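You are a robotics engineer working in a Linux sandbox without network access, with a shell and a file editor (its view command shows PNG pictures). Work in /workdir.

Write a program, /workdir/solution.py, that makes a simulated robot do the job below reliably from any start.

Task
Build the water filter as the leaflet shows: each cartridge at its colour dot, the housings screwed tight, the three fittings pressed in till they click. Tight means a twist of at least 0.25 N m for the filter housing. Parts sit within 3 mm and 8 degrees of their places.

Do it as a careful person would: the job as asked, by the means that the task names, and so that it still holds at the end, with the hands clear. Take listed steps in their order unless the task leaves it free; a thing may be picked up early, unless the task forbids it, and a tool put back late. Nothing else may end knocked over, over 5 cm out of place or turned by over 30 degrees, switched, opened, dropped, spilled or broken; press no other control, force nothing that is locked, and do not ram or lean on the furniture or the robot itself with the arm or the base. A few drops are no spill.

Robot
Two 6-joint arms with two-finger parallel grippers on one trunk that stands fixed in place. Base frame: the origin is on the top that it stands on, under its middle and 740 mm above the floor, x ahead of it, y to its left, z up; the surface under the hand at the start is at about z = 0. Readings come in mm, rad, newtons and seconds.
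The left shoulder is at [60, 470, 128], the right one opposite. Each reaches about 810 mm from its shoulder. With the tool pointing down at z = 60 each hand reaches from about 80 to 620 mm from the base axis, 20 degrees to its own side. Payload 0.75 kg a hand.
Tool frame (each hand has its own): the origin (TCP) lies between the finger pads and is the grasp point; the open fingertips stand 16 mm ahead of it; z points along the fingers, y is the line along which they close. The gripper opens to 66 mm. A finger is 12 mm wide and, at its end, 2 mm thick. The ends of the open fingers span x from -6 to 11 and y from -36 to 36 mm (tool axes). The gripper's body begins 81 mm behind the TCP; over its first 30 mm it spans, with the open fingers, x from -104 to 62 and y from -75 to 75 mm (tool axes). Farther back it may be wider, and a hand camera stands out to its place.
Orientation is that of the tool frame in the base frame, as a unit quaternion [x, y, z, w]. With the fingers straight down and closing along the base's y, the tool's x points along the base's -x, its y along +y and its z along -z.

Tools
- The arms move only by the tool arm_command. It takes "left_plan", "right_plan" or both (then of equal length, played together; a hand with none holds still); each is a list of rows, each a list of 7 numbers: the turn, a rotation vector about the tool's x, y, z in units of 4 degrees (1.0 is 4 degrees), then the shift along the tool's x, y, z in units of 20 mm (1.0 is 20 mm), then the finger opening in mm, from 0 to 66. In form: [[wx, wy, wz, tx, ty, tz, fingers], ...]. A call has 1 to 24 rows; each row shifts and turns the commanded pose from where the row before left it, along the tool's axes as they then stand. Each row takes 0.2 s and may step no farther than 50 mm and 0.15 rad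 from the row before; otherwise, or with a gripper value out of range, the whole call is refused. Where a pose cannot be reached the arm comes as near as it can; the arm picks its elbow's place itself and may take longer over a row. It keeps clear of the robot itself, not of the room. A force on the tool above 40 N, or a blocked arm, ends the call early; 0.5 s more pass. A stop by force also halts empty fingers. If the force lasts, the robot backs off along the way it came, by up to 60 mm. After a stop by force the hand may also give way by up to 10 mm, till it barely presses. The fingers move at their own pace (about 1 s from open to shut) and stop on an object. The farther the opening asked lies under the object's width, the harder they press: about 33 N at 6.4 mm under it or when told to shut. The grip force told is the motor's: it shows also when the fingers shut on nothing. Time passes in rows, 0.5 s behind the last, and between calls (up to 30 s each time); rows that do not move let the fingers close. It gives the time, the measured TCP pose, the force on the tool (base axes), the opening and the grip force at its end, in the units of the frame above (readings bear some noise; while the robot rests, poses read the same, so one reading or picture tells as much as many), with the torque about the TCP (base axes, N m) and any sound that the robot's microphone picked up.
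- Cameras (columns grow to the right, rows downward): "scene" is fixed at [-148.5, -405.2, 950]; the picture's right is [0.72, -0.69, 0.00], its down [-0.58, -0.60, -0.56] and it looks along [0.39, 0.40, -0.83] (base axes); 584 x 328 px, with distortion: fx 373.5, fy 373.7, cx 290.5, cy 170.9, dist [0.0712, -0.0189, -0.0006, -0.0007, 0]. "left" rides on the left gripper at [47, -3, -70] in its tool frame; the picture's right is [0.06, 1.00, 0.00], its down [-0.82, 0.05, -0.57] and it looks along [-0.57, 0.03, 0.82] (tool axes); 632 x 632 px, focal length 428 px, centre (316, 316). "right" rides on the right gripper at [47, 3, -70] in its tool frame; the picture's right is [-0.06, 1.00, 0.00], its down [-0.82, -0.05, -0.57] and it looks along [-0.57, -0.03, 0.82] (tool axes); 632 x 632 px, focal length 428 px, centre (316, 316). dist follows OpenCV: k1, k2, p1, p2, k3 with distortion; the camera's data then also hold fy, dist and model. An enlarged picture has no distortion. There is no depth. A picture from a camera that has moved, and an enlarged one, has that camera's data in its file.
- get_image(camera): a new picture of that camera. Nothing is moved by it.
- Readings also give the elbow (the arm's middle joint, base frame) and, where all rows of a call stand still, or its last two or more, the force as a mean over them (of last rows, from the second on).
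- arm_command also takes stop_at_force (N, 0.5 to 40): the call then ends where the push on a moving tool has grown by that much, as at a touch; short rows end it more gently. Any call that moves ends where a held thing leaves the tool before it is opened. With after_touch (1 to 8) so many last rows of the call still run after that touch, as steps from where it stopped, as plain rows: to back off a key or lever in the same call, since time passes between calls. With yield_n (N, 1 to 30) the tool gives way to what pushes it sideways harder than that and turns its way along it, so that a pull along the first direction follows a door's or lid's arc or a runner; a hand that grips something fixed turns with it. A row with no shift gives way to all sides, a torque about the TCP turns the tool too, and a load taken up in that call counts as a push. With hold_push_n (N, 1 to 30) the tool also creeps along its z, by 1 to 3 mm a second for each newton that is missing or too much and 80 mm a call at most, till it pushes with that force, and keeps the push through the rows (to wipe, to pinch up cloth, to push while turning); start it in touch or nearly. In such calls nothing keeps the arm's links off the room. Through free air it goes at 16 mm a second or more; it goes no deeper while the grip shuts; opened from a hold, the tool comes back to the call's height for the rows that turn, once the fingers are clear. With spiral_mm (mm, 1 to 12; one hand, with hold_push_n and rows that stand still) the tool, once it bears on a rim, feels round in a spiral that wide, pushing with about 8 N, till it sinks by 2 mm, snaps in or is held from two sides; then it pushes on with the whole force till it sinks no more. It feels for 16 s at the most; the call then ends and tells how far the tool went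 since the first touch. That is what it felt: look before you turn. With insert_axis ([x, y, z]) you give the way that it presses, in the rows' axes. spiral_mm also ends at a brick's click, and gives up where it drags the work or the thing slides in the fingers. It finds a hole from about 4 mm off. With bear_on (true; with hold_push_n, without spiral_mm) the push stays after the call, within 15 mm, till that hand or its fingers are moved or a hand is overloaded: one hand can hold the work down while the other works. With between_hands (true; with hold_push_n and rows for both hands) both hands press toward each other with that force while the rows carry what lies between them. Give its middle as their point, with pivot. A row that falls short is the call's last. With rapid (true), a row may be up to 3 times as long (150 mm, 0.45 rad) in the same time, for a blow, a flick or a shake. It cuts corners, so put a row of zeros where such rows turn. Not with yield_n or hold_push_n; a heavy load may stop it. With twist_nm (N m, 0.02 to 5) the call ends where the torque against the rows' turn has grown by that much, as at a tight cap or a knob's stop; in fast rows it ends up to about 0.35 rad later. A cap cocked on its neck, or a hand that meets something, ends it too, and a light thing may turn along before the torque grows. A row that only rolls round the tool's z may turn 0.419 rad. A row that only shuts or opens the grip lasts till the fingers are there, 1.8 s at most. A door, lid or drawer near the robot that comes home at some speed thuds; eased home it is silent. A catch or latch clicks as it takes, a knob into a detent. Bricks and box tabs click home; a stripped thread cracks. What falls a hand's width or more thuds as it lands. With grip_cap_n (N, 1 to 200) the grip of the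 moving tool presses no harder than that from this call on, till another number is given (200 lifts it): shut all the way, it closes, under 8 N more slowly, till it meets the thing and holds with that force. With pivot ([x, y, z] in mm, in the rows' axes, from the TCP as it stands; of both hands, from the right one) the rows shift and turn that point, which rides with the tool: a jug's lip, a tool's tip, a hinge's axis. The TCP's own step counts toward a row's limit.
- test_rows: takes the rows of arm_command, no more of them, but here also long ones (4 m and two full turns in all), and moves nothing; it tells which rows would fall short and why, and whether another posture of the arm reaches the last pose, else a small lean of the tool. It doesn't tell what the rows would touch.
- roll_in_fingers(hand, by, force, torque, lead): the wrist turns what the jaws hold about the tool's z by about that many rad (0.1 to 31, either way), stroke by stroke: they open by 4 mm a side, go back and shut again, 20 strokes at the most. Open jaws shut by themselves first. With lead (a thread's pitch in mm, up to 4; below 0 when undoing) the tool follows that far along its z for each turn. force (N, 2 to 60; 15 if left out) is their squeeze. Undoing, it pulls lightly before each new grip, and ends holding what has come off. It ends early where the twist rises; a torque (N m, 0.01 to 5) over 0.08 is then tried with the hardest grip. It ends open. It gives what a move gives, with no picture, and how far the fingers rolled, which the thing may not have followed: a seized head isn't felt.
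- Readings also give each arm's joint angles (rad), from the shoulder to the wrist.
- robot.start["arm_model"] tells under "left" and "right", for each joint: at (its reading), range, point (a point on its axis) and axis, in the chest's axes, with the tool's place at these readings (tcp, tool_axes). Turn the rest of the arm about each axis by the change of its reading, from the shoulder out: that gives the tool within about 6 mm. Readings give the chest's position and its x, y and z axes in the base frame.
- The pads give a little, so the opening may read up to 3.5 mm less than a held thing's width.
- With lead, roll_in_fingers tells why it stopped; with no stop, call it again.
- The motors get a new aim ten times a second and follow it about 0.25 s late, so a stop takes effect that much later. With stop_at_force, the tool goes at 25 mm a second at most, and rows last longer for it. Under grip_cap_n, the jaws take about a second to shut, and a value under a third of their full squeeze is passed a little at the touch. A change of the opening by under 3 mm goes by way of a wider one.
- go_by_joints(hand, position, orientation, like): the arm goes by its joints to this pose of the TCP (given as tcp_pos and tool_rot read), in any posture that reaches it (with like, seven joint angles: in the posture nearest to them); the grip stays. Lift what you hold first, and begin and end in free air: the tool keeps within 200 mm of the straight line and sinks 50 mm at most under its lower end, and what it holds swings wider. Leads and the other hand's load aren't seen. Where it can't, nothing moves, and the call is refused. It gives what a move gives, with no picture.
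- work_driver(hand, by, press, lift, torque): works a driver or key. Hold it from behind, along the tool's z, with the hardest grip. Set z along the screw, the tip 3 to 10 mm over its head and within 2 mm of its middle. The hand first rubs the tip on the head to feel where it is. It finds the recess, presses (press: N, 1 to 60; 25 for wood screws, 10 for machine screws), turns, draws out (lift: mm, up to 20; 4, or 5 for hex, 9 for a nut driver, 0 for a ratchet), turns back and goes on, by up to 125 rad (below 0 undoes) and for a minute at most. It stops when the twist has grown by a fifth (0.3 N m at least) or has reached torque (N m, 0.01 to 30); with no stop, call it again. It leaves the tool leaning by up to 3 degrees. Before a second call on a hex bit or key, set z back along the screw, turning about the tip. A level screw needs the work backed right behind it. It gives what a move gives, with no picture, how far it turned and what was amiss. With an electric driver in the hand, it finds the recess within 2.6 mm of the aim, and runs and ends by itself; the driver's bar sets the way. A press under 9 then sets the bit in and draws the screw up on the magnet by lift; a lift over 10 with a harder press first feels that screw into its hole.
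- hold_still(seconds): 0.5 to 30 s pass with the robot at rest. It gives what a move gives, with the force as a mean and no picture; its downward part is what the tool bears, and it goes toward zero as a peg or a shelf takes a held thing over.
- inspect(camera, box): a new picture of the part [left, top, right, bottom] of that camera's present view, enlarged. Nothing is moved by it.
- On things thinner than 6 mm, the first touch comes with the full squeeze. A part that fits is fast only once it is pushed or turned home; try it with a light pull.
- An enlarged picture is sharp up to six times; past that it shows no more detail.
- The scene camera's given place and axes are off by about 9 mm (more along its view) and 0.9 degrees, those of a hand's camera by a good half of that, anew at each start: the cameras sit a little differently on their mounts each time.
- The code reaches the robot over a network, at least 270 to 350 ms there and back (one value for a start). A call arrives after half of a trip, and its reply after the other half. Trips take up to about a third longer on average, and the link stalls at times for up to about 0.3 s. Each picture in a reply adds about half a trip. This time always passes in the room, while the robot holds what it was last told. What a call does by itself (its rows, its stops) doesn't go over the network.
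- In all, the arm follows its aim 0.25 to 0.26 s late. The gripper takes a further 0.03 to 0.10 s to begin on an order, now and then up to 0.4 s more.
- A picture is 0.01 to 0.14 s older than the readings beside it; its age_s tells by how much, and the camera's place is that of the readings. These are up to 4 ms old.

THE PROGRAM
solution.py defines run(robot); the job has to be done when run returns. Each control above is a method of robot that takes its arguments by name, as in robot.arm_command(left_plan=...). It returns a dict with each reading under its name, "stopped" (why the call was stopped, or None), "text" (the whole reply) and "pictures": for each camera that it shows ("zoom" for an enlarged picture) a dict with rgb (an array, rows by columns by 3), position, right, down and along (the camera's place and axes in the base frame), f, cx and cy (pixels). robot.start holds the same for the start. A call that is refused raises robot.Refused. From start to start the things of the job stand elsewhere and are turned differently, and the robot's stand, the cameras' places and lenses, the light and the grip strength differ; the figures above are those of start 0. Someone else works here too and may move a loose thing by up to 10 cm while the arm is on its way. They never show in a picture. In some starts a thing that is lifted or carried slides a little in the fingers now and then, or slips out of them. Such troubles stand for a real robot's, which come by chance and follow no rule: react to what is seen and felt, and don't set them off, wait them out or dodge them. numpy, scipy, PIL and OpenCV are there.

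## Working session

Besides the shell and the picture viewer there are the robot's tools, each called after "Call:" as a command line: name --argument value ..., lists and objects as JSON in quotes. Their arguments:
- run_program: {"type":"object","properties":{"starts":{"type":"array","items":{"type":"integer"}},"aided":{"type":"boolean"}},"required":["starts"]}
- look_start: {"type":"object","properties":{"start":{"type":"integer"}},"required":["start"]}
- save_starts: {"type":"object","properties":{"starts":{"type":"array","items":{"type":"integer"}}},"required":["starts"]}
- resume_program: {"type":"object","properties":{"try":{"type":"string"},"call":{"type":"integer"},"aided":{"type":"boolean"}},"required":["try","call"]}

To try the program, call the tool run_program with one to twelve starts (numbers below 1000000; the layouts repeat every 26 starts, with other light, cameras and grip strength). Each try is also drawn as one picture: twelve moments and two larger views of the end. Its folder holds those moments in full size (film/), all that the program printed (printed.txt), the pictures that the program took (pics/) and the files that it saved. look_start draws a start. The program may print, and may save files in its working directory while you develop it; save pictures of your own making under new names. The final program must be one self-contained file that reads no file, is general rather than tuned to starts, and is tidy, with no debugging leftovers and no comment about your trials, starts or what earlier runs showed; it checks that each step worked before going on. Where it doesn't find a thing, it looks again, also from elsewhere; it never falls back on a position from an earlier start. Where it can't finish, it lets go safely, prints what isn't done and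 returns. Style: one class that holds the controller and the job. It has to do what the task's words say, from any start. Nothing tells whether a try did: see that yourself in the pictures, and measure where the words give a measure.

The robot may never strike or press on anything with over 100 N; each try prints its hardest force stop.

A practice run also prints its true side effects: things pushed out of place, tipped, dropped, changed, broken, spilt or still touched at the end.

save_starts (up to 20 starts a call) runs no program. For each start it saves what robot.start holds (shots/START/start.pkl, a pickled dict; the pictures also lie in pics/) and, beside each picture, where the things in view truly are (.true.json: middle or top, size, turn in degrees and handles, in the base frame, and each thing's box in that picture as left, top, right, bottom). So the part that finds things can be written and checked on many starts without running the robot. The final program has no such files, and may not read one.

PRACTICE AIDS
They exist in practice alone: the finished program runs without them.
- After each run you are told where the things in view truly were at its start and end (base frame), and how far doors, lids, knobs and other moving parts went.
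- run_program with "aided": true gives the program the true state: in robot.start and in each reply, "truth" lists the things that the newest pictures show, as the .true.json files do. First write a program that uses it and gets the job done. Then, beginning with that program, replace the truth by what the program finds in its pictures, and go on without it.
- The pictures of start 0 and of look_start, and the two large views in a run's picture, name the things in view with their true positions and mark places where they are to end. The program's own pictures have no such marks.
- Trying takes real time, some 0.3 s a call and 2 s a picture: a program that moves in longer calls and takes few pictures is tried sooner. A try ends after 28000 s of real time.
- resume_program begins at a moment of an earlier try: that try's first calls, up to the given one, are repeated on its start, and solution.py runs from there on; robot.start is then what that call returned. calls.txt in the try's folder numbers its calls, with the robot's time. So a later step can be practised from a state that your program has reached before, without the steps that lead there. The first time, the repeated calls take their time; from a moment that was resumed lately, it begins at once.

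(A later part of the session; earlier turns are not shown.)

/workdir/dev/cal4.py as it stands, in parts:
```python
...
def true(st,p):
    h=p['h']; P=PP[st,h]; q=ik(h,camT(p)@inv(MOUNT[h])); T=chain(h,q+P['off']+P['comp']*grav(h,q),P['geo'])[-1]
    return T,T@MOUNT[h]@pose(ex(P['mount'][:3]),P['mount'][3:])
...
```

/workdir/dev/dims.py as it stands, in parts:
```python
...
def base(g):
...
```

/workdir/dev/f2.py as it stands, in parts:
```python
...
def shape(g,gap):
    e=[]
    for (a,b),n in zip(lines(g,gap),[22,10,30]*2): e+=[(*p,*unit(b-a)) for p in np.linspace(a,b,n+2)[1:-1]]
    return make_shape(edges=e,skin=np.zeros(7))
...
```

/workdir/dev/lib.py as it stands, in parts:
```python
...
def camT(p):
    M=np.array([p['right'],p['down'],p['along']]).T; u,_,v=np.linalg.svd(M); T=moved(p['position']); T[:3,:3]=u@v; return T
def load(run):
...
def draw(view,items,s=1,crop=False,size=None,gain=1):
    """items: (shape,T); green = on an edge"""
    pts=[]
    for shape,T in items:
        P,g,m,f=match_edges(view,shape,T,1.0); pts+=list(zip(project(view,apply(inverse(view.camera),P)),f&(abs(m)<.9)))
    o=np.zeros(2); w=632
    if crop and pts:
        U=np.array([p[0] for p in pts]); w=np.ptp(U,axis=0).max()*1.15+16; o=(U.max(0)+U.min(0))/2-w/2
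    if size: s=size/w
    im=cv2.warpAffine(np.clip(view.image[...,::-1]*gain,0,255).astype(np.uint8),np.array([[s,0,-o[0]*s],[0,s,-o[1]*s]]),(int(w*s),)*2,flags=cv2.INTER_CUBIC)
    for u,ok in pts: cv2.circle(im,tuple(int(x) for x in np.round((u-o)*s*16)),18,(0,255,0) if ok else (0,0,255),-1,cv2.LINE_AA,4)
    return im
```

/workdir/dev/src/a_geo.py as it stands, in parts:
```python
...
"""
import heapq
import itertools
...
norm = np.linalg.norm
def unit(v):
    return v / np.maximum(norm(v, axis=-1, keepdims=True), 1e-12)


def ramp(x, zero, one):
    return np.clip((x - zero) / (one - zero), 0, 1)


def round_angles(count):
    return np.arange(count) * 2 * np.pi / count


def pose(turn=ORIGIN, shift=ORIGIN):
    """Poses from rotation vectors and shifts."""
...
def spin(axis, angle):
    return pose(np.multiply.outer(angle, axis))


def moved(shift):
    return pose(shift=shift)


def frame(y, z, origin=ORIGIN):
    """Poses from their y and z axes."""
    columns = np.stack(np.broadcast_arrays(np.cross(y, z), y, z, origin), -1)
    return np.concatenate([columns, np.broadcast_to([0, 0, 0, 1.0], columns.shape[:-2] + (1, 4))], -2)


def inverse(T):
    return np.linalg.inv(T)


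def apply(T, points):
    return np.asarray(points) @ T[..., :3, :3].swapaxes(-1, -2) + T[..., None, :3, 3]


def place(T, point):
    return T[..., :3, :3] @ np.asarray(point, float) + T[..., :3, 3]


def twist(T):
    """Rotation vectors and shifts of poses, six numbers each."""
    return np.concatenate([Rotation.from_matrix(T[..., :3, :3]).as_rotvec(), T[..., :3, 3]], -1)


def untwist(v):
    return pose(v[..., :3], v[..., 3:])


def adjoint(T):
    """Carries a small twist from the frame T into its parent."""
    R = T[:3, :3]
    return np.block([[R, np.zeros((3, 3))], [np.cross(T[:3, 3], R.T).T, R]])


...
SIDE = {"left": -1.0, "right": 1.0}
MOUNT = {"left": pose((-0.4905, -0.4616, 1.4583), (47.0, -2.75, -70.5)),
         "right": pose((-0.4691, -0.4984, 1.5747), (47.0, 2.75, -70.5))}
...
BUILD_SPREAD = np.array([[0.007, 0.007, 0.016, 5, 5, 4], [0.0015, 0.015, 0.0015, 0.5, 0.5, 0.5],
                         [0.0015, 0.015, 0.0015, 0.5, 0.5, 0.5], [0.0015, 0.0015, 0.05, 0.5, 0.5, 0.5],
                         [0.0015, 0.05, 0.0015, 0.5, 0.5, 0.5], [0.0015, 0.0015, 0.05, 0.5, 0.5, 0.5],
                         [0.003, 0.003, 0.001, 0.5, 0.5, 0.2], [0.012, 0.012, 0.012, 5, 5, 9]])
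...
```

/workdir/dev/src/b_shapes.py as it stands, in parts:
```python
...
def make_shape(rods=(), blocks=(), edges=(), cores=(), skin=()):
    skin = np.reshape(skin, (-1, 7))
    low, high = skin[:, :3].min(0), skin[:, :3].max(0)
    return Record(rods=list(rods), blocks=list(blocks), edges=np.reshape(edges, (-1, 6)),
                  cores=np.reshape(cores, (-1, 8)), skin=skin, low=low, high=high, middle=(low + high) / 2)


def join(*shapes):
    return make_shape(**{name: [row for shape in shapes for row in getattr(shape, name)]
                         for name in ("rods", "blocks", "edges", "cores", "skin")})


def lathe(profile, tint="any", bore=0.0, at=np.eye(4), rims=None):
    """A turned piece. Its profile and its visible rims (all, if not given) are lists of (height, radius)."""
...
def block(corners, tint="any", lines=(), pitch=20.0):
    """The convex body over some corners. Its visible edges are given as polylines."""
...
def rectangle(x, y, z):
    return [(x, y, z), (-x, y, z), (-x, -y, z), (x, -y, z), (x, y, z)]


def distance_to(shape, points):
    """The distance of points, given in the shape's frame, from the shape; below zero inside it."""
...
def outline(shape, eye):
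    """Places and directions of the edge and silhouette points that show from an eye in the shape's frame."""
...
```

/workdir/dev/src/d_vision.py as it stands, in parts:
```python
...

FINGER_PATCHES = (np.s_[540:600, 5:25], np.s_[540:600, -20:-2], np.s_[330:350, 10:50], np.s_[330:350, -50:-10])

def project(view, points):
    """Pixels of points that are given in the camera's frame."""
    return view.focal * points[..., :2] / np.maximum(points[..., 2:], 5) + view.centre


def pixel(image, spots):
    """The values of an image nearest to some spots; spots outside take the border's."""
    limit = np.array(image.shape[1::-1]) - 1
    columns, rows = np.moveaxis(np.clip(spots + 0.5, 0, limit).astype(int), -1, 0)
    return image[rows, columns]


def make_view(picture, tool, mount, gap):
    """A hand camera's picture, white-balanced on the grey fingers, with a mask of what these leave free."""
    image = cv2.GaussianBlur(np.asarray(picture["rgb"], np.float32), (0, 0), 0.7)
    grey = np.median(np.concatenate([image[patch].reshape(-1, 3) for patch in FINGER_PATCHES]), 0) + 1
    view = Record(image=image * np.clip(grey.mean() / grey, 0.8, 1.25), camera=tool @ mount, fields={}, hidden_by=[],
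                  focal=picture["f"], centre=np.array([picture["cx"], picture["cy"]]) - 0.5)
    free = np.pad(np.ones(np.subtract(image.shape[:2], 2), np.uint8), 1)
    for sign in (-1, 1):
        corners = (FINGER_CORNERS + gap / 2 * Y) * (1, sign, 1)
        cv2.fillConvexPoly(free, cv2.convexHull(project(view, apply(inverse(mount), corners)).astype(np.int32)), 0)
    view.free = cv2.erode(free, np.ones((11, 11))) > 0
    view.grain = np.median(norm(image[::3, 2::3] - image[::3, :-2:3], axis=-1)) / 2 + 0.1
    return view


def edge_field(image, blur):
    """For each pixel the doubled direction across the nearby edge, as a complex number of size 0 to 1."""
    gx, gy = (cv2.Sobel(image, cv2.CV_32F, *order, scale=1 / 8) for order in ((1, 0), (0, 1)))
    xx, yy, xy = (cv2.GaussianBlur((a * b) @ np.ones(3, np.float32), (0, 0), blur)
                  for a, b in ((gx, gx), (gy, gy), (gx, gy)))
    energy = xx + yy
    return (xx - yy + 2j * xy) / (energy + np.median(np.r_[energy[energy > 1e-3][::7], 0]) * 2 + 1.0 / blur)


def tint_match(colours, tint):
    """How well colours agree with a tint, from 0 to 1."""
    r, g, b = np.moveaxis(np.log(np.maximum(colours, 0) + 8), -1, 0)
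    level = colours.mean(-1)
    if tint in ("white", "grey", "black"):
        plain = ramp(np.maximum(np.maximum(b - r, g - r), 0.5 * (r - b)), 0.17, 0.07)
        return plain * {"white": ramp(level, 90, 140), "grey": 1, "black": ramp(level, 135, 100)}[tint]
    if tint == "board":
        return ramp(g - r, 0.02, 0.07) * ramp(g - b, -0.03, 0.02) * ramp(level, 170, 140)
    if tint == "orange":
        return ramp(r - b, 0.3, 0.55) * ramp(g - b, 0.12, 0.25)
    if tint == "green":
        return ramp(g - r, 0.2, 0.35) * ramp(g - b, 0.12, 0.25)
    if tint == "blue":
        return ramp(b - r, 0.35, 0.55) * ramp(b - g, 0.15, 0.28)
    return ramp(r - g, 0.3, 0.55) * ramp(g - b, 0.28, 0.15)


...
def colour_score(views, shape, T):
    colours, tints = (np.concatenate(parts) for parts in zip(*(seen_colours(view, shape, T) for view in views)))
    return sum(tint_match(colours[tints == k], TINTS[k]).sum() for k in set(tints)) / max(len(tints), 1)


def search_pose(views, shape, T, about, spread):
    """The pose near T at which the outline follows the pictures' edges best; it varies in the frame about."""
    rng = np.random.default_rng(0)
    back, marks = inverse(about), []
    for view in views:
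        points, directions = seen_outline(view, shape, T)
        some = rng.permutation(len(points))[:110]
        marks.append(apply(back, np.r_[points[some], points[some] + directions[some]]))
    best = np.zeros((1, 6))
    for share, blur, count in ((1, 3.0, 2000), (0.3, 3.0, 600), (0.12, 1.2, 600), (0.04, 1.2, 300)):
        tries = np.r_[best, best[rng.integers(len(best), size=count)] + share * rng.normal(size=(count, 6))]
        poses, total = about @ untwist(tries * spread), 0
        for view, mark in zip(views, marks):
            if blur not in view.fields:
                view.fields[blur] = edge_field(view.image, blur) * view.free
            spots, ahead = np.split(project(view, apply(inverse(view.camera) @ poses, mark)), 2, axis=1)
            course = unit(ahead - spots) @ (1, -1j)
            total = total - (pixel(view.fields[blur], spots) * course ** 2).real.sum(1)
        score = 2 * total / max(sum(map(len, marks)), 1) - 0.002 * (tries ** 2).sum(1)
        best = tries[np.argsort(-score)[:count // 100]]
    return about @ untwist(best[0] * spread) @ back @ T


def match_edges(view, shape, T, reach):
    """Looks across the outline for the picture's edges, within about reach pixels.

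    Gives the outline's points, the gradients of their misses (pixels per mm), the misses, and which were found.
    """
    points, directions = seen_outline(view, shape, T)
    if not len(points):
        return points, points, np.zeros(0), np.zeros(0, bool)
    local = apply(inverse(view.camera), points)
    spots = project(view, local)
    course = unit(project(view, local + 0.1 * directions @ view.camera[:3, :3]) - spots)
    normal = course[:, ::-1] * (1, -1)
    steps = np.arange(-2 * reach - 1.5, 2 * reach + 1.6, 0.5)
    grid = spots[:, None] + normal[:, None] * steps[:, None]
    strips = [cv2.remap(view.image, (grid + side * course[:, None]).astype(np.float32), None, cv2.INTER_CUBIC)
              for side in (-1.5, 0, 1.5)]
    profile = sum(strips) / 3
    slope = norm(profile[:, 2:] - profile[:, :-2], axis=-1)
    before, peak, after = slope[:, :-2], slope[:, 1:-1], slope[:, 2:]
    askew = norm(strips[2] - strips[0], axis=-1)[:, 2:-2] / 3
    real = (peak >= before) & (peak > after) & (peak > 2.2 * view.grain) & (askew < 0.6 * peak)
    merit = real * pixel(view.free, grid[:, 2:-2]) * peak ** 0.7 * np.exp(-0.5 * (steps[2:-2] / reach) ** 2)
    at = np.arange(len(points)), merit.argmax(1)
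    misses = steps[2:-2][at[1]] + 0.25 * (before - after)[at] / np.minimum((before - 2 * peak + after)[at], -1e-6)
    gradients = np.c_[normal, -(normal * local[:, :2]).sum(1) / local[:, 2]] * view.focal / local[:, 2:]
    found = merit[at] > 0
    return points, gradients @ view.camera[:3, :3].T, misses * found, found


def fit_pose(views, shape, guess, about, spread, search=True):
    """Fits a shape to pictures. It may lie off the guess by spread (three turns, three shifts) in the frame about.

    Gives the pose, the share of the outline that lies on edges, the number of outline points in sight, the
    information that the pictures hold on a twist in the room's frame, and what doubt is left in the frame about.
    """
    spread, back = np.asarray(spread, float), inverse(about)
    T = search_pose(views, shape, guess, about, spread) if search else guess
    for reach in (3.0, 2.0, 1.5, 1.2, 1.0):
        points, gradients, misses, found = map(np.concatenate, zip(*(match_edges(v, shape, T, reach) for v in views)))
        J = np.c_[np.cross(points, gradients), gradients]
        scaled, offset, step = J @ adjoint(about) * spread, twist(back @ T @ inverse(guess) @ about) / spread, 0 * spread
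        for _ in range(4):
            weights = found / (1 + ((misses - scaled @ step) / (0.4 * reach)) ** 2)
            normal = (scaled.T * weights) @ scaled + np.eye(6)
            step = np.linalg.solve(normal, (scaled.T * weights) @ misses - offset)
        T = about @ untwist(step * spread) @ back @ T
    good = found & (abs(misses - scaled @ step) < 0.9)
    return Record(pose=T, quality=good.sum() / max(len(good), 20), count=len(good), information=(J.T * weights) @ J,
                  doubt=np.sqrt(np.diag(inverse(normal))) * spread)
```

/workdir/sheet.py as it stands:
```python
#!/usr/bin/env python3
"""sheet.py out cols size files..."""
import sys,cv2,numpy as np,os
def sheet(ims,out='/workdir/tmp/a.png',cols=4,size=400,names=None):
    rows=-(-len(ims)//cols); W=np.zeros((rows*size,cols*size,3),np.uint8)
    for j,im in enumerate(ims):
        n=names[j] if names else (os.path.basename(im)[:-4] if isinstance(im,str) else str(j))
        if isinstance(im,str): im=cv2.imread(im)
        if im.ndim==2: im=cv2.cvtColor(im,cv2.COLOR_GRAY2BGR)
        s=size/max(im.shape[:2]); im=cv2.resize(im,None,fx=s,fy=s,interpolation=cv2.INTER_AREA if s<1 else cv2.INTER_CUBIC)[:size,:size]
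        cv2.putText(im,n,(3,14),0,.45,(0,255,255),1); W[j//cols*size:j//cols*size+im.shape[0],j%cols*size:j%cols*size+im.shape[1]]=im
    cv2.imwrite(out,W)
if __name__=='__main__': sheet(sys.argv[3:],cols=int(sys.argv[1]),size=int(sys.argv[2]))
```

View /workdir/tmp/a.png

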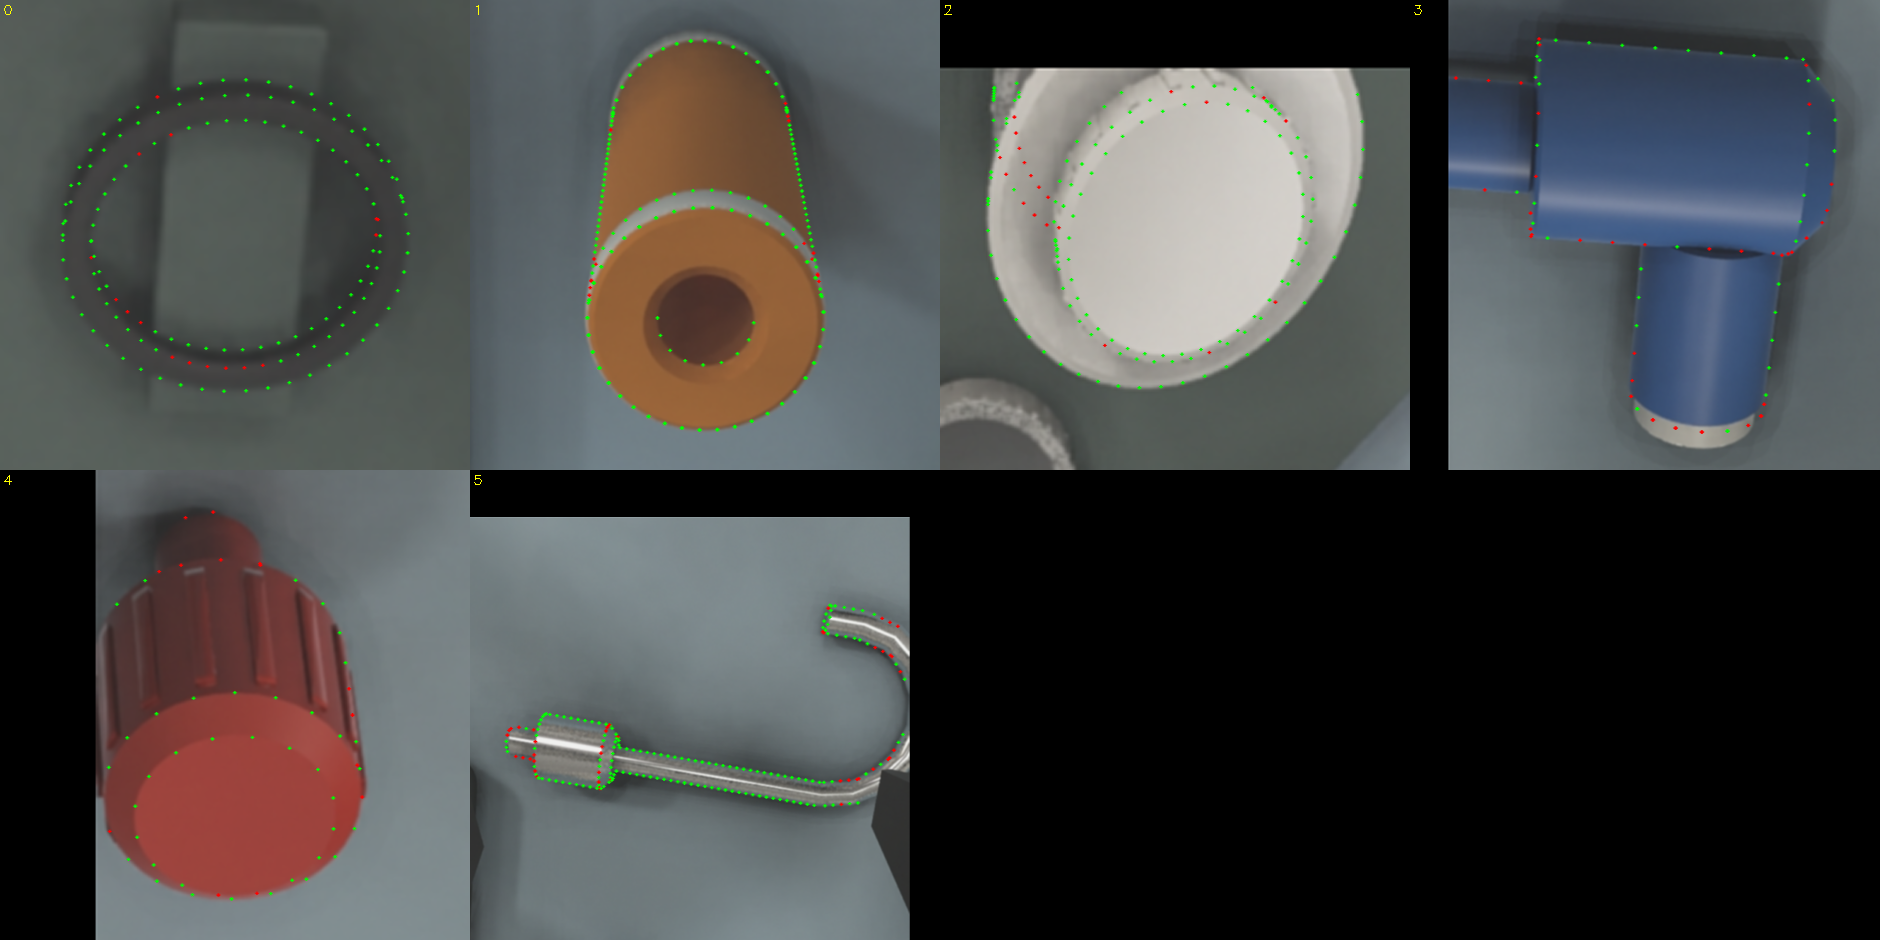

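```bash
cd /workdir/dev && cat > d4.py <<'EOF'
from lib import *
import lay
ims=[]
for i in(12,13,8,2,17,11,20,15):
    st=pickle.load(open(f'../shots/{i}/start.pkl','rb')); p=st['pictures']['scene']; j=json.load(open(f'../shots/{i}/pics/000_scene.true.json'))['things']
    b=np.array([t['box'] for t in j if 'leaflet' in t['name'] or 'spout' in t['name']]); lo=np.maximum(b[:,:2].min(0)-15,0); hi=b[:,2:].max(0)+15
    ims.append(p['rgb'][lo[1]:hi[1],lo[0]:hi[0],::-1].copy())
sheet(ims,cols=4,size=480,names=[str(i) for i in(12,13,8,2,17,11,20,15)])
EOF
python3 d4.py; cp ../tmp/a.png ../tmp/b.png; cd ..; python3 sheet.py 6 316 $(ls runs/006_start0/pics/*right.png | tail -12)
```

```text
Traceback (most recent call last):
  File "/workdir/dev/d4.py", line 6, in <module>
    b=np.array([t['box'] for t in j if 'leaflet' in t['name'] or 'spout' in t['name']]); lo=np.maximum(b[:,:2].min(0)-15,0); hi=b[:,2:].max(0)+15
                ~^^^^^^^
KeyError: 'box'
```

View /workdir/tmp/b.png

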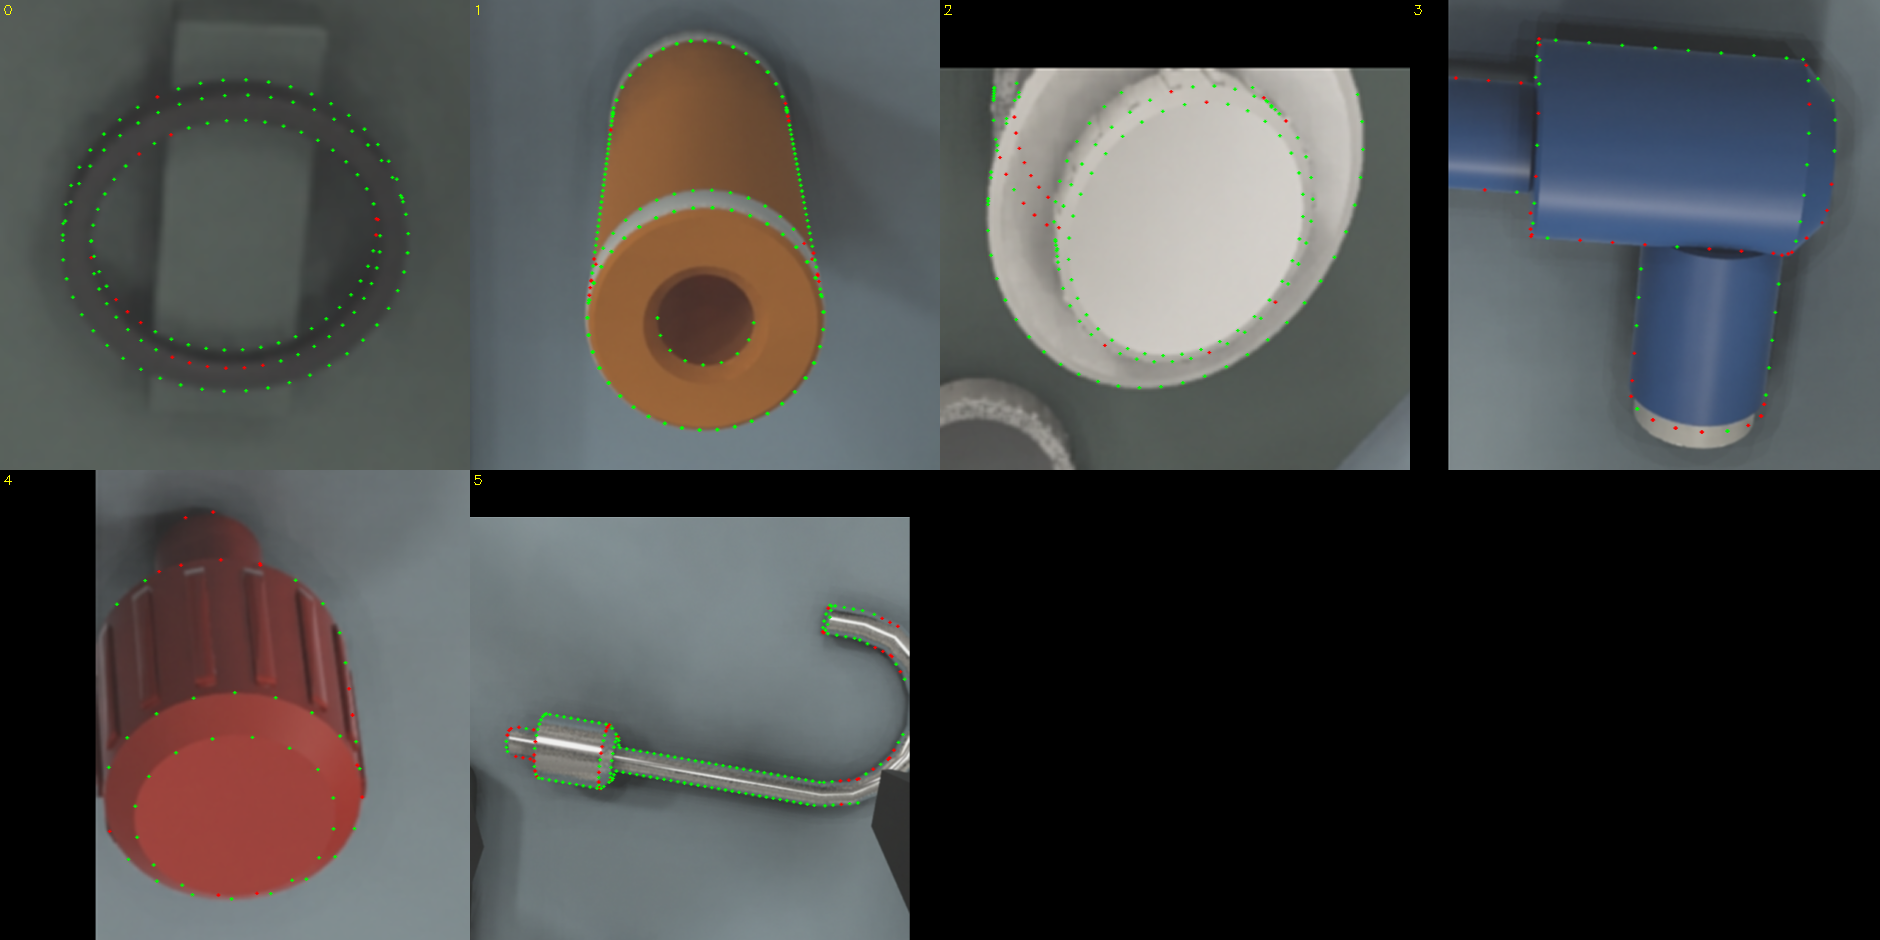

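View /workdir/tmp/a.png

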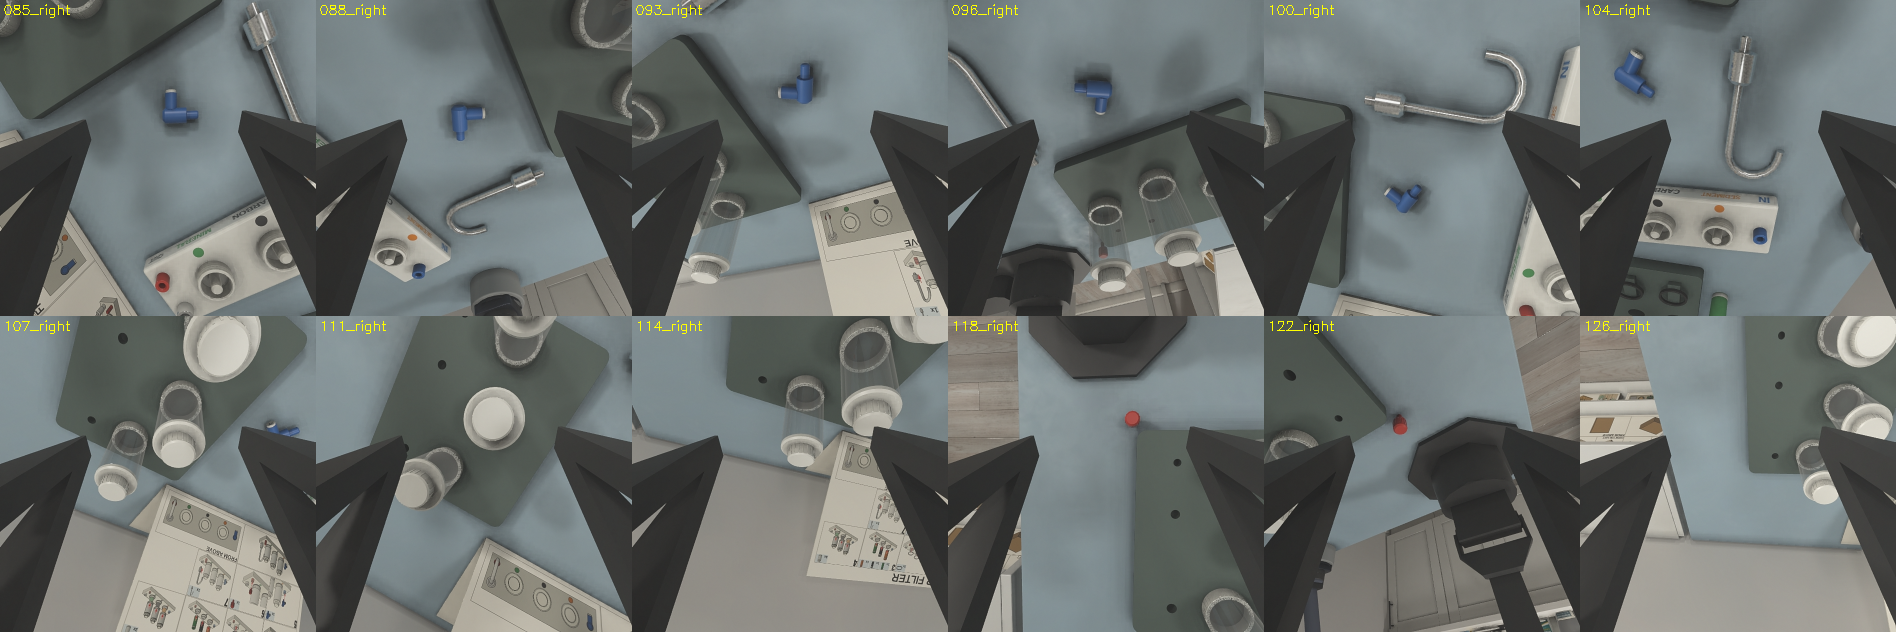

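```bash
cd /workdir/dev
sed -i 's/^import heapq$/import functools\nimport heapq/' src/a_geo.py
cat > src/c_parts.py <<'EOF'
# ---------------------------------------------------------------------------------------------- the hand, the room

WIDE_OPEN = 66.0
FINGER_CORNERS = np.array(box((-1.6, 8.3), (0, 2), (16,)) + box((-15.5, 16), (3.5, 19), (-20,))
                          + box((-22, 24), (5, 27), (-35,)) + box((-27, 28), (6.5, 29), (-50,)), float)
FINGER_EDGES = np.array([[(15.3, 17.8, -20), (8.3, 2, 16)], [(8.3, 0, 16), (-1.55, 0, 16)],
                         [(-1.55, 0, 16), (-24, 6.2, -45)]])
PALM = join(block(box((-24, 24), (-75, 75), (-99, -73))), block(box((-112, 20), (-22, 22), (-135, -92))),
            block(box((15, 62), (-12, 12), (-98, -68))))
FIXTURES = [(lathe([(0, 45), (70, 45), (80, 32), (500, 32)]), np.eye(4))] + [
    (lathe([(0, 108), (20, 108), (22, 75), (80, 72), (170, 62)]), moved((60, y, 0))) for y in (-470, 470)]
ROOM_LOW, ROOM_HIGH = np.array([-120, -800, 0]), np.array([745, 690, 750])
UNSURVEYED = [(block(box((-200, 800), (-800, 800), (0, 180)), pitch=500), np.eye(4)),
              (block(box((470, 800), (-320, 320), (0, 280)), pitch=500), np.eye(4))]


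@functools.cache
def hand_shape(gap):
    fingers = [block((corners + gap / 2 * Y) * (1, sign, 1), pitch=pitch) for sign in (-1, 1) for corners, pitch in
               ((FINGER_CORNERS[:8], 8), (np.r_[FINGER_CORNERS[4:], box((-20, 20), (6, 28), (-73,))], 24))]
    return join(PALM, *fingers)


def finger_outline(gap):
    lines = [(line + gap / 2 * Y) * (1, sign, 1) for line in FINGER_EDGES for sign in (-1, 1)]
    return make_shape(edges=[(*p, *unit(b - a)) for a, b in lines for p in np.linspace(a, b, 20)[1:-1]], skin=[0] * 7)


def limbs(frames):
    """Upper arm, forearm and wrist as (start, end, radius)."""
    shoulder, elbow, wrist, flange = (frames[k][..., None, :3, 3] for k in (1, 2, 4, 5))
    return [(shoulder, elbow, 40), (elbow, wrist, 32), (wrist, flange, 38)]


def limb_distance(points, start, end, radius):
    share = np.clip(((points - start) * (end - start)).sum(-1) / ((end - start) ** 2).sum(-1), 0, 1)
    return norm(points - start - share[..., None] * (end - start), axis=-1) - radius


# ----------------------------------------------------------------------------------------------------- the things
# A part's z runs along its axis from the end that goes into the base. Branch and hook point along -y, as on the
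# leaflet, where they point to the side of the base that has the colour dots.

DECK, NECK_TOP, SPIGOT_TOP, PORT_TOP, BOARD_TOP, BAR_TOP = 28.0, 44.0, 52.0, 42.0, 20.0, 28.0
NECKS = [np.array([x, 0, DECK]) for x in (-85.0, 0.0, 85.0)]
DOT = np.array([0, -38.0, 0])
PORTS = {"elbow": np.array([-145, 0, DECK]), "stopper": np.array([145, -28, DECK]), "spout": np.array([145, 28, DECK])}
COLOURS = ("orange", "black", "green")


def base_shape():
    pieces = [block(box((-165, 165), (-50, 50), (0, 25)) + box((-164, 164), (-49, 49), (26.4,)), "white",
                    [rectangle(164, 49, 26.4)])]
    for neck in NECKS:
        pieces += [lathe([(0, 21.9), (15.4, 21.9)], bore=18.2, at=moved(neck), rims=[(0, 22), (15.4, 21.9), (15.9, 18.2)]),
                   lathe([(0, 6.5), (22, 6.5), (24, 4.5)], at=moved(neck), rims=[(22, 6.5), (24, 4.5)]),
                   lathe([(-1, 6.85), (0.15, 6.85)], at=moved(neck + DOT), rims=[(0.15, 6.85)])]
    for port, r, mouth, tint in zip(PORTS.values(), (9.85, 8.85, 10.85), (6.5, 5.5, 7.5), ("blue", "red", "any")):
        pieces.append(lathe([(0, r), (13.9, r)], tint, mouth, moved(port), [(0, r), (13.9, r), (13.9, mouth)]))
    return join(*pieces)


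def leaflet_shape():
    front = [(-210, 37, 265), (-210, -96, 1), (210, -96, 1), (210, 37, 265)]
    back = [(-210, 37, 265), (-210, 95, 0), (210, 95, 0), (210, 37, 265)]
    return join(block(np.r_[front, front + 2 * Y], "white", [front + front[:1]], 30), block(np.r_[back, back + 2 * Y], pitch=99))


def cartridge_shape(tint):
    return join(lathe([(8.3, 16.9), (92, 16.9)], tint, 7), *(
        lathe([(0.5, 16.9), (8.3, 16.9)], bore=8.9, at=end, rims=[(0.5, 16.9), (1.8, 6.9)])
        for end in (np.eye(4), pose(np.pi * X, 100 * Z))), lathe([(99, 14), (99.55, 14)], tint, 11, rims=[]))


def housing_shape():
    clear_body = lathe([(16, 26), (98, 26)], bore=22.6, rims=[])
    return join(lathe([(0, 27), (15.8, 27)], bore=22.6, rims=[(0, 27), (15.8, 27), (15.8, 22.6)]),
                make_shape(skin=clear_body.skin),
                lathe([(98.2, 27), (102, 27), (104, 25)], "white", rims=[(98.2, 27), (102, 27)]),
                lathe([(104, 17), (118.4, 17), (120, 15.5)], "white"))


def stem_shape(radius, tint):
    return lathe([(0, radius - 1), (1.5, radius), (14, radius)], tint, rims=[(0, radius - 1)])


def elbow_shape():
    branch = pose(np.pi / 2 * X, 32 * Z)
    return join(stem_shape(5, "blue"), lathe([(14, 9), (39, 9), (42, 6)], "blue"),
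                lathe([(7, 6.9), (26, 6.9)], "blue", at=branch, rims=[(26, 6.9)]))


def spout_shape():
    bend = [np.array([0, 32 * np.cos(a) - 32, 129 + 32 * np.sin(a)]) for a in np.linspace(0, np.pi, 9)]
    course = [44 * Z, *bend, bend[-1] - 13.7 * Z]
    return join(stem_shape(6, "any"), lathe([(14, 13), (40, 13), (44, 9)], "grey"),
                *(lathe([(0, 4.85), (norm(b - a), 4.85)], "grey", at=frame(X, unit(b - a), a),
                        rims=[(norm(b - a), 4.85)] * (b is course[-1])) for a, b in itertools.pairwise(course)))


def make_kind(name, shape, attitudes, levels=(0, BOARD_TOP), is_round=False, **more):
    """A kind of thing, with the poses in which it can rest over the origin, the likeliest first."""
    rests = []
    for attitude, level in itertools.product(attitudes, levels):
        middle, lowest = place(attitude, shape.middle), apply(attitude, shape.skin[:, :3])[:, 2].min()
        rests.append(moved((-middle[0], -middle[1], level - lowest)) @ attitude)
    return Record(name=name, shape=shape, rests=rests, is_round=is_round, **more)


UPRIGHT, LYING = np.eye(4), spin(Y, np.pi / 2)
BASE = make_kind("base", base_shape(), [UPRIGHT], [0])
BOARD = make_kind("board", block(box((-134, 134), (-114, 114), (0, 19.5)), "board", [rectangle(134, 114, 19.5)]), [UPRIGHT], [0])
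LEAFLET = make_kind("leaflet", leaflet_shape(), [UPRIGHT], [0])
SEAL = make_kind("seal", lathe([(0.4, 27.5), (4.6, 27.5)], "black", 23, rims=list(itertools.product((0.4, 4.6), (23, 27.5)))),
                 [UPRIGHT], (BAR_TOP, BOARD_TOP, 0), True)
CARTRIDGES = {tint: make_kind(tint + " cartridge", cartridge_shape(tint), [UPRIGHT, LYING], (2, BOARD_TOP), True)
              for tint in COLOURS}
HOUSING = make_kind("housing", housing_shape(), [UPRIGHT, LYING], (BOARD_TOP, 0), True)
ELBOW = make_kind("elbow", elbow_shape(), [LYING, inverse(LYING), UPRIGHT])
STOPPER = make_kind("stopper", join(stem_shape(4, "red"), lathe([(14, 9), (30, 9), (32, 7)], "red")), [UPRIGHT, LYING], is_round=True)
SPOUT = make_kind("spout", spout_shape(), [spin(Y, 1.635), spin(Y, -1.635), UPRIGHT])


EOF
python3 - <<'EOF'
s=open('src/d_vision.py').read()
a=s.index("    best = np.zeros((1, 6))"); b=s.index("def match_edges")
s=s[:a]+'''    best = np.zeros((1, 6))
    for share, count in ((1, 1500), (0.4, 500), (0.16, 400), (0.06, 300), (0.025, 200)):
        tries = np.r_[best, best[rng.integers(len(best), size=count)] + share * rng.normal(size=(count, 6))]
        poses, total = about @ untwist(tries * spread), 0
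        for view, mark in zip(views, marks):
            if len(mark):
                spots, ahead = np.split(project(view, apply(inverse(view.camera) @ poses, mark)), 2, axis=1)
                blur = (1.2, 3.0, 7.0)[np.searchsorted((4, 18), np.median(abs(spots[-30:] - spots[0])))]
                if blur not in view.fields:
                    view.fields[blur] = edge_field(view.image, blur, view.free)
                course = unit(ahead - spots) @ (1, -1j)
                total = total - (pixel(view.fields[blur], spots) * course ** 2).real.sum(1)
        score = 2 * total / max(sum(map(len, marks)), 1) - 0.002 * (tries ** 2).sum(1)
        best = tries[np.argsort(-score)[:count // 100]]
    return about @ untwist(best[0] * spread) @ back @ T


'''+s[b:]
a=s.index("def edge_field"); b=s.index("def tint_match")
s=s[:a]+'''def edge_field(image, blur, valid):
    """For each pixel the doubled direction across the nearby edge, as a complex number of size 0 to 1."""
    gx, gy = (cv2.Sobel(image, cv2.CV_32F, *order, scale=1 / 8) for order in ((1, 0), (0, 1)))
    xx, yy, xy = (cv2.GaussianBlur(cv2.transform(a * b, np.ones((1, 3))) * valid, (0, 0), blur)
                  for a, b in ((gx, gx), (gy, gy), (gx, gy)))
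    floor = 2 * float(np.median(np.r_[(xx + yy)[valid][::7], 0])) + 1 / blur
    return (xx - yy + 2j * xy) / (xx + yy + floor) * valid


'''+s[b:]
s=s.replace("    rng = np.random.default_rng(0)\n","").replace("rng.","RANDOM.").replace("FINGER_PATCHES = (","RANDOM = np.random.default_rng(0)\nCELL = 3.0\nFINGER_PATCHES = (")
s=s.replace('''    for sign in (-1, 1):
        corners = (FINGER''','''    for sign in (-1, 1) if gap is not None else ():
        corners = (FINGER''')
s+='''def make_sighting(hand, q, view, fit, floor):
    """A fit as calibrate takes it; floor is the least doubt in its turn and in its shift."""
    A = adjoint(fit.pose)
    doubt = inverse(A.T @ fit.information @ A + np.diag([10] * 3 + [1e-4] * 3)) / 2 + np.diag(np.repeat(floor, 3)) ** 2
    return Record(hand=hand, q=q, pose=inverse(view.camera) @ fit.pose, weights=np.linalg.cholesky(inverse(doubt)).T)


def level_maps(views, level, corner, size, tints):
    """What the views show on a level plane, cell by cell: whether it is seen, its edges and its tints."""
    maps = {name: np.zeros(size[::-1], np.float32) for name in ("seen", "cos", "sin", *tints)}
    for view in views:
        eye = view.camera[:3, 3]
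        height = max(eye[2] - level, 1)
        first, last = (np.clip((eye[:2] + side * (1.1 * height + 100) - corner) / CELL, 0, size).astype(int) for side in (-1, 1))
        if min(last - first) < 4:
            continue
        x, y = corner + CELL * first
        rays = inverse(view.camera)[:3] @ [[CELL / 2, 0, x], [0, CELL / 2, y], [0, 0, level], [0, 0, 1]]
        warp = np.r_[view.focal * rays[:2] + np.outer(view.centre, rays[2]), rays[2:]]
        smooth = cv2.GaussianBlur(view.image, (0, 0), min(0.17 * CELL * view.focal / height, 4))
        flat, free = (cv2.warpPerspective(image, warp, (2 * (last - first)).tolist(), flags=cv2.INTER_LINEAR | cv2.WARP_INVERSE_MAP,
                                          borderMode=cv2.BORDER_REPLICATE) for image in (smooth, view.free.astype(np.uint8)))
        rows, columns = np.ogrid[:flat.shape[0], :flat.shape[1]]
        free = (free > 0) & (rays[2, 0] * columns + rays[2, 1] * rows + rays[2, 2] > 20)
        field = edge_field(flat, 1.3, free)[::2, ::2]
        layers = dict(seen=1, cos=field.real, sin=field.imag, **{tint: tint_match(flat[::2, ::2], tint) for tint in tints})
        for name, layer in layers.items():
            maps[name][first[1]:last[1], first[0]:last[0]] += layer * free[::2, ::2]
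    return {name: layer / np.maximum(maps["seen"], 1) for name, layer in maps.items()}


def stencil(shape, rest):
    """A resting shape from above: some outline points with their directions, and some skin points with tints."""
    eye = place(inverse(rest), 600 * Z)
    points, directions = outline(shape, eye)
    edges = np.c_[apply(rest, points), directions @ rest[:3, :3].T]
    skin = shape.skin[(shape.skin[:, 6] > 0) & (shape.skin[:, 3:6] @ rest[2, :3] > 0.4)]
    skin = skin[distance_to(shape, skin[:, None, :3] + np.outer(np.geomspace(1, 130, 12), rest[2, :3])).min(1) > 0]
    edges = edges[abs(edges[:, 5]) < 0.95]
    return RANDOM.permutation(edges)[:80], RANDOM.permutation(np.c_[apply(rest, skin[:, :3]), skin[:, 6]])[:30]


def likely_poses(views, kind, rest, low, high, count):
    """The places between the corners low and high where a thing at rest matches the views best: (score, pose)."""
    edges, paint = stencil(kind.shape, rest)
    radius = norm(np.r_[edges[:, :2], paint[:, :2]], axis=1).max()
    border, (width, depth) = int(radius / CELL) + 2, ((high - low) / CELL).astype(int)
    heights = np.r_[edges[:, 2], paint[:, 2]]
    layers = np.round((heights - np.median(heights)) / max(9, np.ptp(heights) / 7))
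    maps = {layer: level_maps(views, heights[layers == layer].mean(), low - border * CELL,
                              (width + 2 * border, depth + 2 * border),
                              {TINTS[int(k)] for k in paint[layers[len(edges):] == layer, 3]}) for layer in set(layers)}
    turns = 1 if kind.is_round and rest[2, 2] > 0.9 else int(np.clip(radius, 20, 90))
    best, best_yaw = np.full((depth, width), -1, np.float32), np.zeros((depth, width))
    for yaw in round_angles(turns):
        cells = np.round(apply(spin(Z, yaw), np.r_[edges[:, :3], paint[:, :3]])[:, :2] / CELL).astype(int) + border
        course = 2 * (np.arctan2(edges[:, 4], edges[:, 3]) + yaw)
        edge, tint, seen = np.zeros((3, depth, width), np.float32)
        for i, ((x, y), layer) in enumerate(zip(cells, layers)):
            terms = ([("cos", -np.cos(course[i]), edge), ("sin", -np.sin(course[i]), edge)] if i < len(edges) else
                     [(TINTS[int(paint[i - len(edges), 3])], 1, tint), ("seen", 1, seen)])
            for name, weight, total in terms:
                cv2.scaleAdd(maps[layer][name][y:y + depth, x:x + width], float(weight), total, total)
        share = np.maximum(seen / len(paint), 0.7)
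        score = (edge / len(edges) / share + 0.1) * (tint / len(paint) / share + 0.15)
        best_yaw[score > best] = yaw
        best = np.maximum(best, score)
    rows, columns = np.nonzero((best == cv2.dilate(best, np.ones((9, 9)))) & (best > 0.1))
    found = [(best[y, x], pose(best_yaw[y, x] * Z, (*(low + CELL * np.array([x, y])), 0)) @ rest)
             for y, x in sorted(zip(rows, columns), key=lambda cell: -best[cell])[:count]]
    return found


'''
open('src/d_vision.py','w').write(s)
EOF
cat > t1.py <<'EOF'
t0=__import__('time').time()
from lib import *
print('import',time.time()-t0, len(hand_shape(66).skin),[len(k.shape.skin) for k in(SEAL,HOUSING,ELBOW,SPOUT,CARTRIDGES['green'])])
R=[]
for i in range(32):
    st=pickle.load(open(f'../shots/{i}/start.pkl','rb'))
    for h in SIDE:
        v=make_view(st['pictures'][h],np.eye(4),MOUNT[h],None); qs=[]
        for k in range(4):
            f=fit_pose([v],finger_outline(66),np.eye(4),MOUNT[h],BUILD_SPREAD[7]); qs.append(round(float(f.quality),2))
            if f.quality>.8: break
        R.append(twist(inverse(MOUNT[h])@inverse(f.pose)@MOUNT[h]))
        if len(qs)>1: print(i,h,qs)
R=np.array(R)*[1e3,1e3,1e3,1,1,1]; print(R.mean(0),R.std(0),abs(R).max(0),time.time()-t0)
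for run in ['007_start14','007_start19']:
  for p in [p for p in load(run) if p['h'] in SIDE][::8]:
    h=p['h']; v=make_view(p,camT(p)@inverse(MOUNT[h]),MOUNT[h],66); t=time.time()
    C=likely_poses([v],BASE,BASE.rests[0],np.array([50.,-250]),np.array([550.,250]),2); t1=time.time()-t
    F=[fit_pose([v],BASE.shape,T@spin(Z,a),moved(place(T,30*Z)),[.04,.04,.04,6,6,12]) for s,T in C for a in(0,np.pi)]
    print(p['name'],np.array([s for s,T in C]),np.array([f.quality for f in F]),[f.count for f in F],round(t1,1),round(time.time()-t,1))
EOF
python3 t1.py
```

```text
import 1.0101244449615479 584 [156, 1040, 232, 848, 580]
2 right [0.8, 1.0]
[ 3.11 -0.1   0.71  0.03  0.14  0.66] [4.73 6.23 5.46 2.78 3.01 6.05] [13.2  15.81 15.74  7.24  6.19 14.36] 7.23740816116333
006_left [0.58 0.4 ] [0.83 0.71 0.57 0.49] [535, 488, 642, 731] 0.2 0.7
027_left [0.47 0.34] [0.73 0.91 0.59 0.57] [671, 618, 674, 665] 0.2 0.7
047_left [0.74 0.4 ] [0.9  0.72 0.77 0.65] [645, 696, 445, 498] 0.2 0.6
067_left [0.61 0.53] [0.75 0.62 0.55 0.54] [725, 738, 593, 561] 0.2 0.7
087_left [0.44 0.4 ] [0.68 0.59 0.84 0.49] [545, 586, 502, 493] 0.2 0.7
108_right [0.7 0.5] [0.66 0.89 0.56 0.42] [515, 465, 661, 713] 0.2 0.7
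129_right [0.88 0.58] [0.84 0.74 0.51 0.62] [669, 643, 717, 663] 0.2 0.6
147_right [0.68 0.49] [0.76 0.7  0.5  0.48] [573, 525, 790, 791] 0.2 0.6
165_right [0.85 0.68] [0.77 0.6  0.55 0.6 ] [687, 677, 573, 539] 0.2 0.6
006_left [0.82 0.7 ] [0.73 0.85 0.7  0.73] [728, 730, 542, 480] 0.2 0.6
026_left [0.87 0.67] [0.85 0.64 0.65 0.58] [737, 766, 547, 583] 0.2 0.6
047_left [1.01 0.66] [0.9  0.77 0.74 0.7 ] [612, 646, 509, 500] 0.2 0.6
067_left [0.74 0.65] [0.89 0.72 0.81 0.67] [671, 726, 471, 522] 0.2 0.6
087_left [0.89 0.6 ] [0.92 0.7  0.43 0.59] [477, 526, 720, 672] 0.2 0.6
110_right [0.73 0.48] [0.94 0.81 0.64 0.61] [543, 527, 623, 595] 0.2 0.6
129_right [0.65 0.45] [0.7  0.83 0.69 0.6 ] [687, 691, 522, 549] 0.2 0.6
148_right [0.47 0.37] [0.87 0.72 0.75 0.71] [406, 400, 422, 416] 0.2 0.6
166_right [0.94 0.47] [0.82 0.74 0.7  0.73] [724, 676, 527, 478] 0.2 0.6
```

```bash
cd /workdir/dev && python3 - <<'EOF'
s=open('src/d_vision.py').read()
s=s.replace('''    found = merit[at] > 0
    return points, gradients @ view.camera[:3, :3].T, misses * found, found''','''    found = (merit[at] > 0) * ramp(peak[at] / view.grain, 2, 5) * ramp(askew[at] / (peak[at] + 1e-6), 0.45, 0.2)
    return points, gradients @ view.camera[:3, :3].T, misses * (found > 0), found''')
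s=s.replace("the misses, and which were found.","the misses, and how clearly each\n    was found (0 to 1).").replace("np.zeros(0), np.zeros(0, bool)","np.zeros(0), np.zeros(0)")
s=s.replace("good = found & (abs(misses - scaled @ step) < 0.9)","good = found * ramp(abs(misses - scaled @ step), 1.1, 0.5)")
s=s.replace("    return sum(tint_match(colours[tints == k], TINTS[k]).sum() for k in set(tints)) / max(len(tints), 1)",
"    shares = [tint_match(colours[tints == k], TINTS[k]).mean() for k in set(tints) if (tints == k).sum() > 4]\n    return sum(shares) / max(len(shares), 1)")
s=s.replace("view.grain = np.median(norm(image[::3, 2::3] - image[::3, :-2:3], axis=-1)) / 2 + 0.1","view.grain = np.median(norm(image[::3, 2::3] - image[::3, :-2:3], axis=-1)) / 2 + 0.3")
open('src/d_vision.py','w').write(s)
s=open('lib.py').read().replace("f&(abs(m)<.9)","(f>.4)&(abs(m)<.9)"); open('lib.py','w').write(s)
s=open('t1.py').read().replace("range(32)","range(0,32,4)").replace("[f.count for f in F]","np.array([colour_score([v],BASE.shape,f.pose) for f in F]),round(v.grain,2)").replace("[::8]","[::12]"); open('t1.py','w').write(s)
EOF
python3 t1.py
```

```text
import 0.5422608852386475 584 [156, 1040, 232, 848, 580]
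[ 2.23 -1.57  1.1   0.47  1.43  1.46] [4.8  4.59 7.02 3.22 3.23 6.75] [10.28  9.94 15.77  7.24  6.19 14.36] 1.7632040977478027
006_left [0.88 0.78] [0.76 0.64 0.51 0.43] [0.74 0.41 0.39 0.26] 0.83 0.2 0.6
037_left [0.81 0.55] [0.86 0.65 0.73 0.6 ] [0.55 0.44 0.45 0.45] 0.87 0.2 0.6
067_left [0.61 0.49] [0.71 0.57 0.47 0.5 ] [0.67 0.27 0.41 0.42] 0.83 0.2 0.6
099_right [0.86 0.63] [0.61 0.81 0.65 0.55] [0.31 0.67 0.47 0.47] 0.87 0.2 0.6
129_right [0.83 0.47] [0.77 0.66 0.54 0.32] [0.7  0.27 0.4  0.38] 0.86 0.2 0.6
156_right [0.87 0.65] [0.77 0.68 0.4  0.44] [0.73 0.45 0.28 0.29] 0.93 0.2 0.6
006_left [1.04 0.69] [0.79 0.66 0.62 0.64] [0.75 0.47 0.48 0.46] 0.87 0.2 0.6
036_left [0.81 0.45] [0.8  0.61 0.53 0.69] [0.73 0.46 0.46 0.45] 0.93 0.2 0.5
067_left [0.87 0.56] [0.83 0.65 0.74 0.6 ] [0.74 0.3  0.47 0.46] 0.83 0.2 0.6
100_right [1.07 0.45] [0.82 0.71 0.64 0.64] [0.81 0.46 0.49 0.48] 0.88 0.2 0.5
129_right [0.69 0.56] [0.78 0.63 0.64 0.53] [0.57 0.31 0.48 0.47] 0.83 0.2 0.6
157_right [1.03 0.44] [0.77 0.67 0.64 0.65] [0.73 0.48 0.49 0.47] 0.91 0.2 0.5
```

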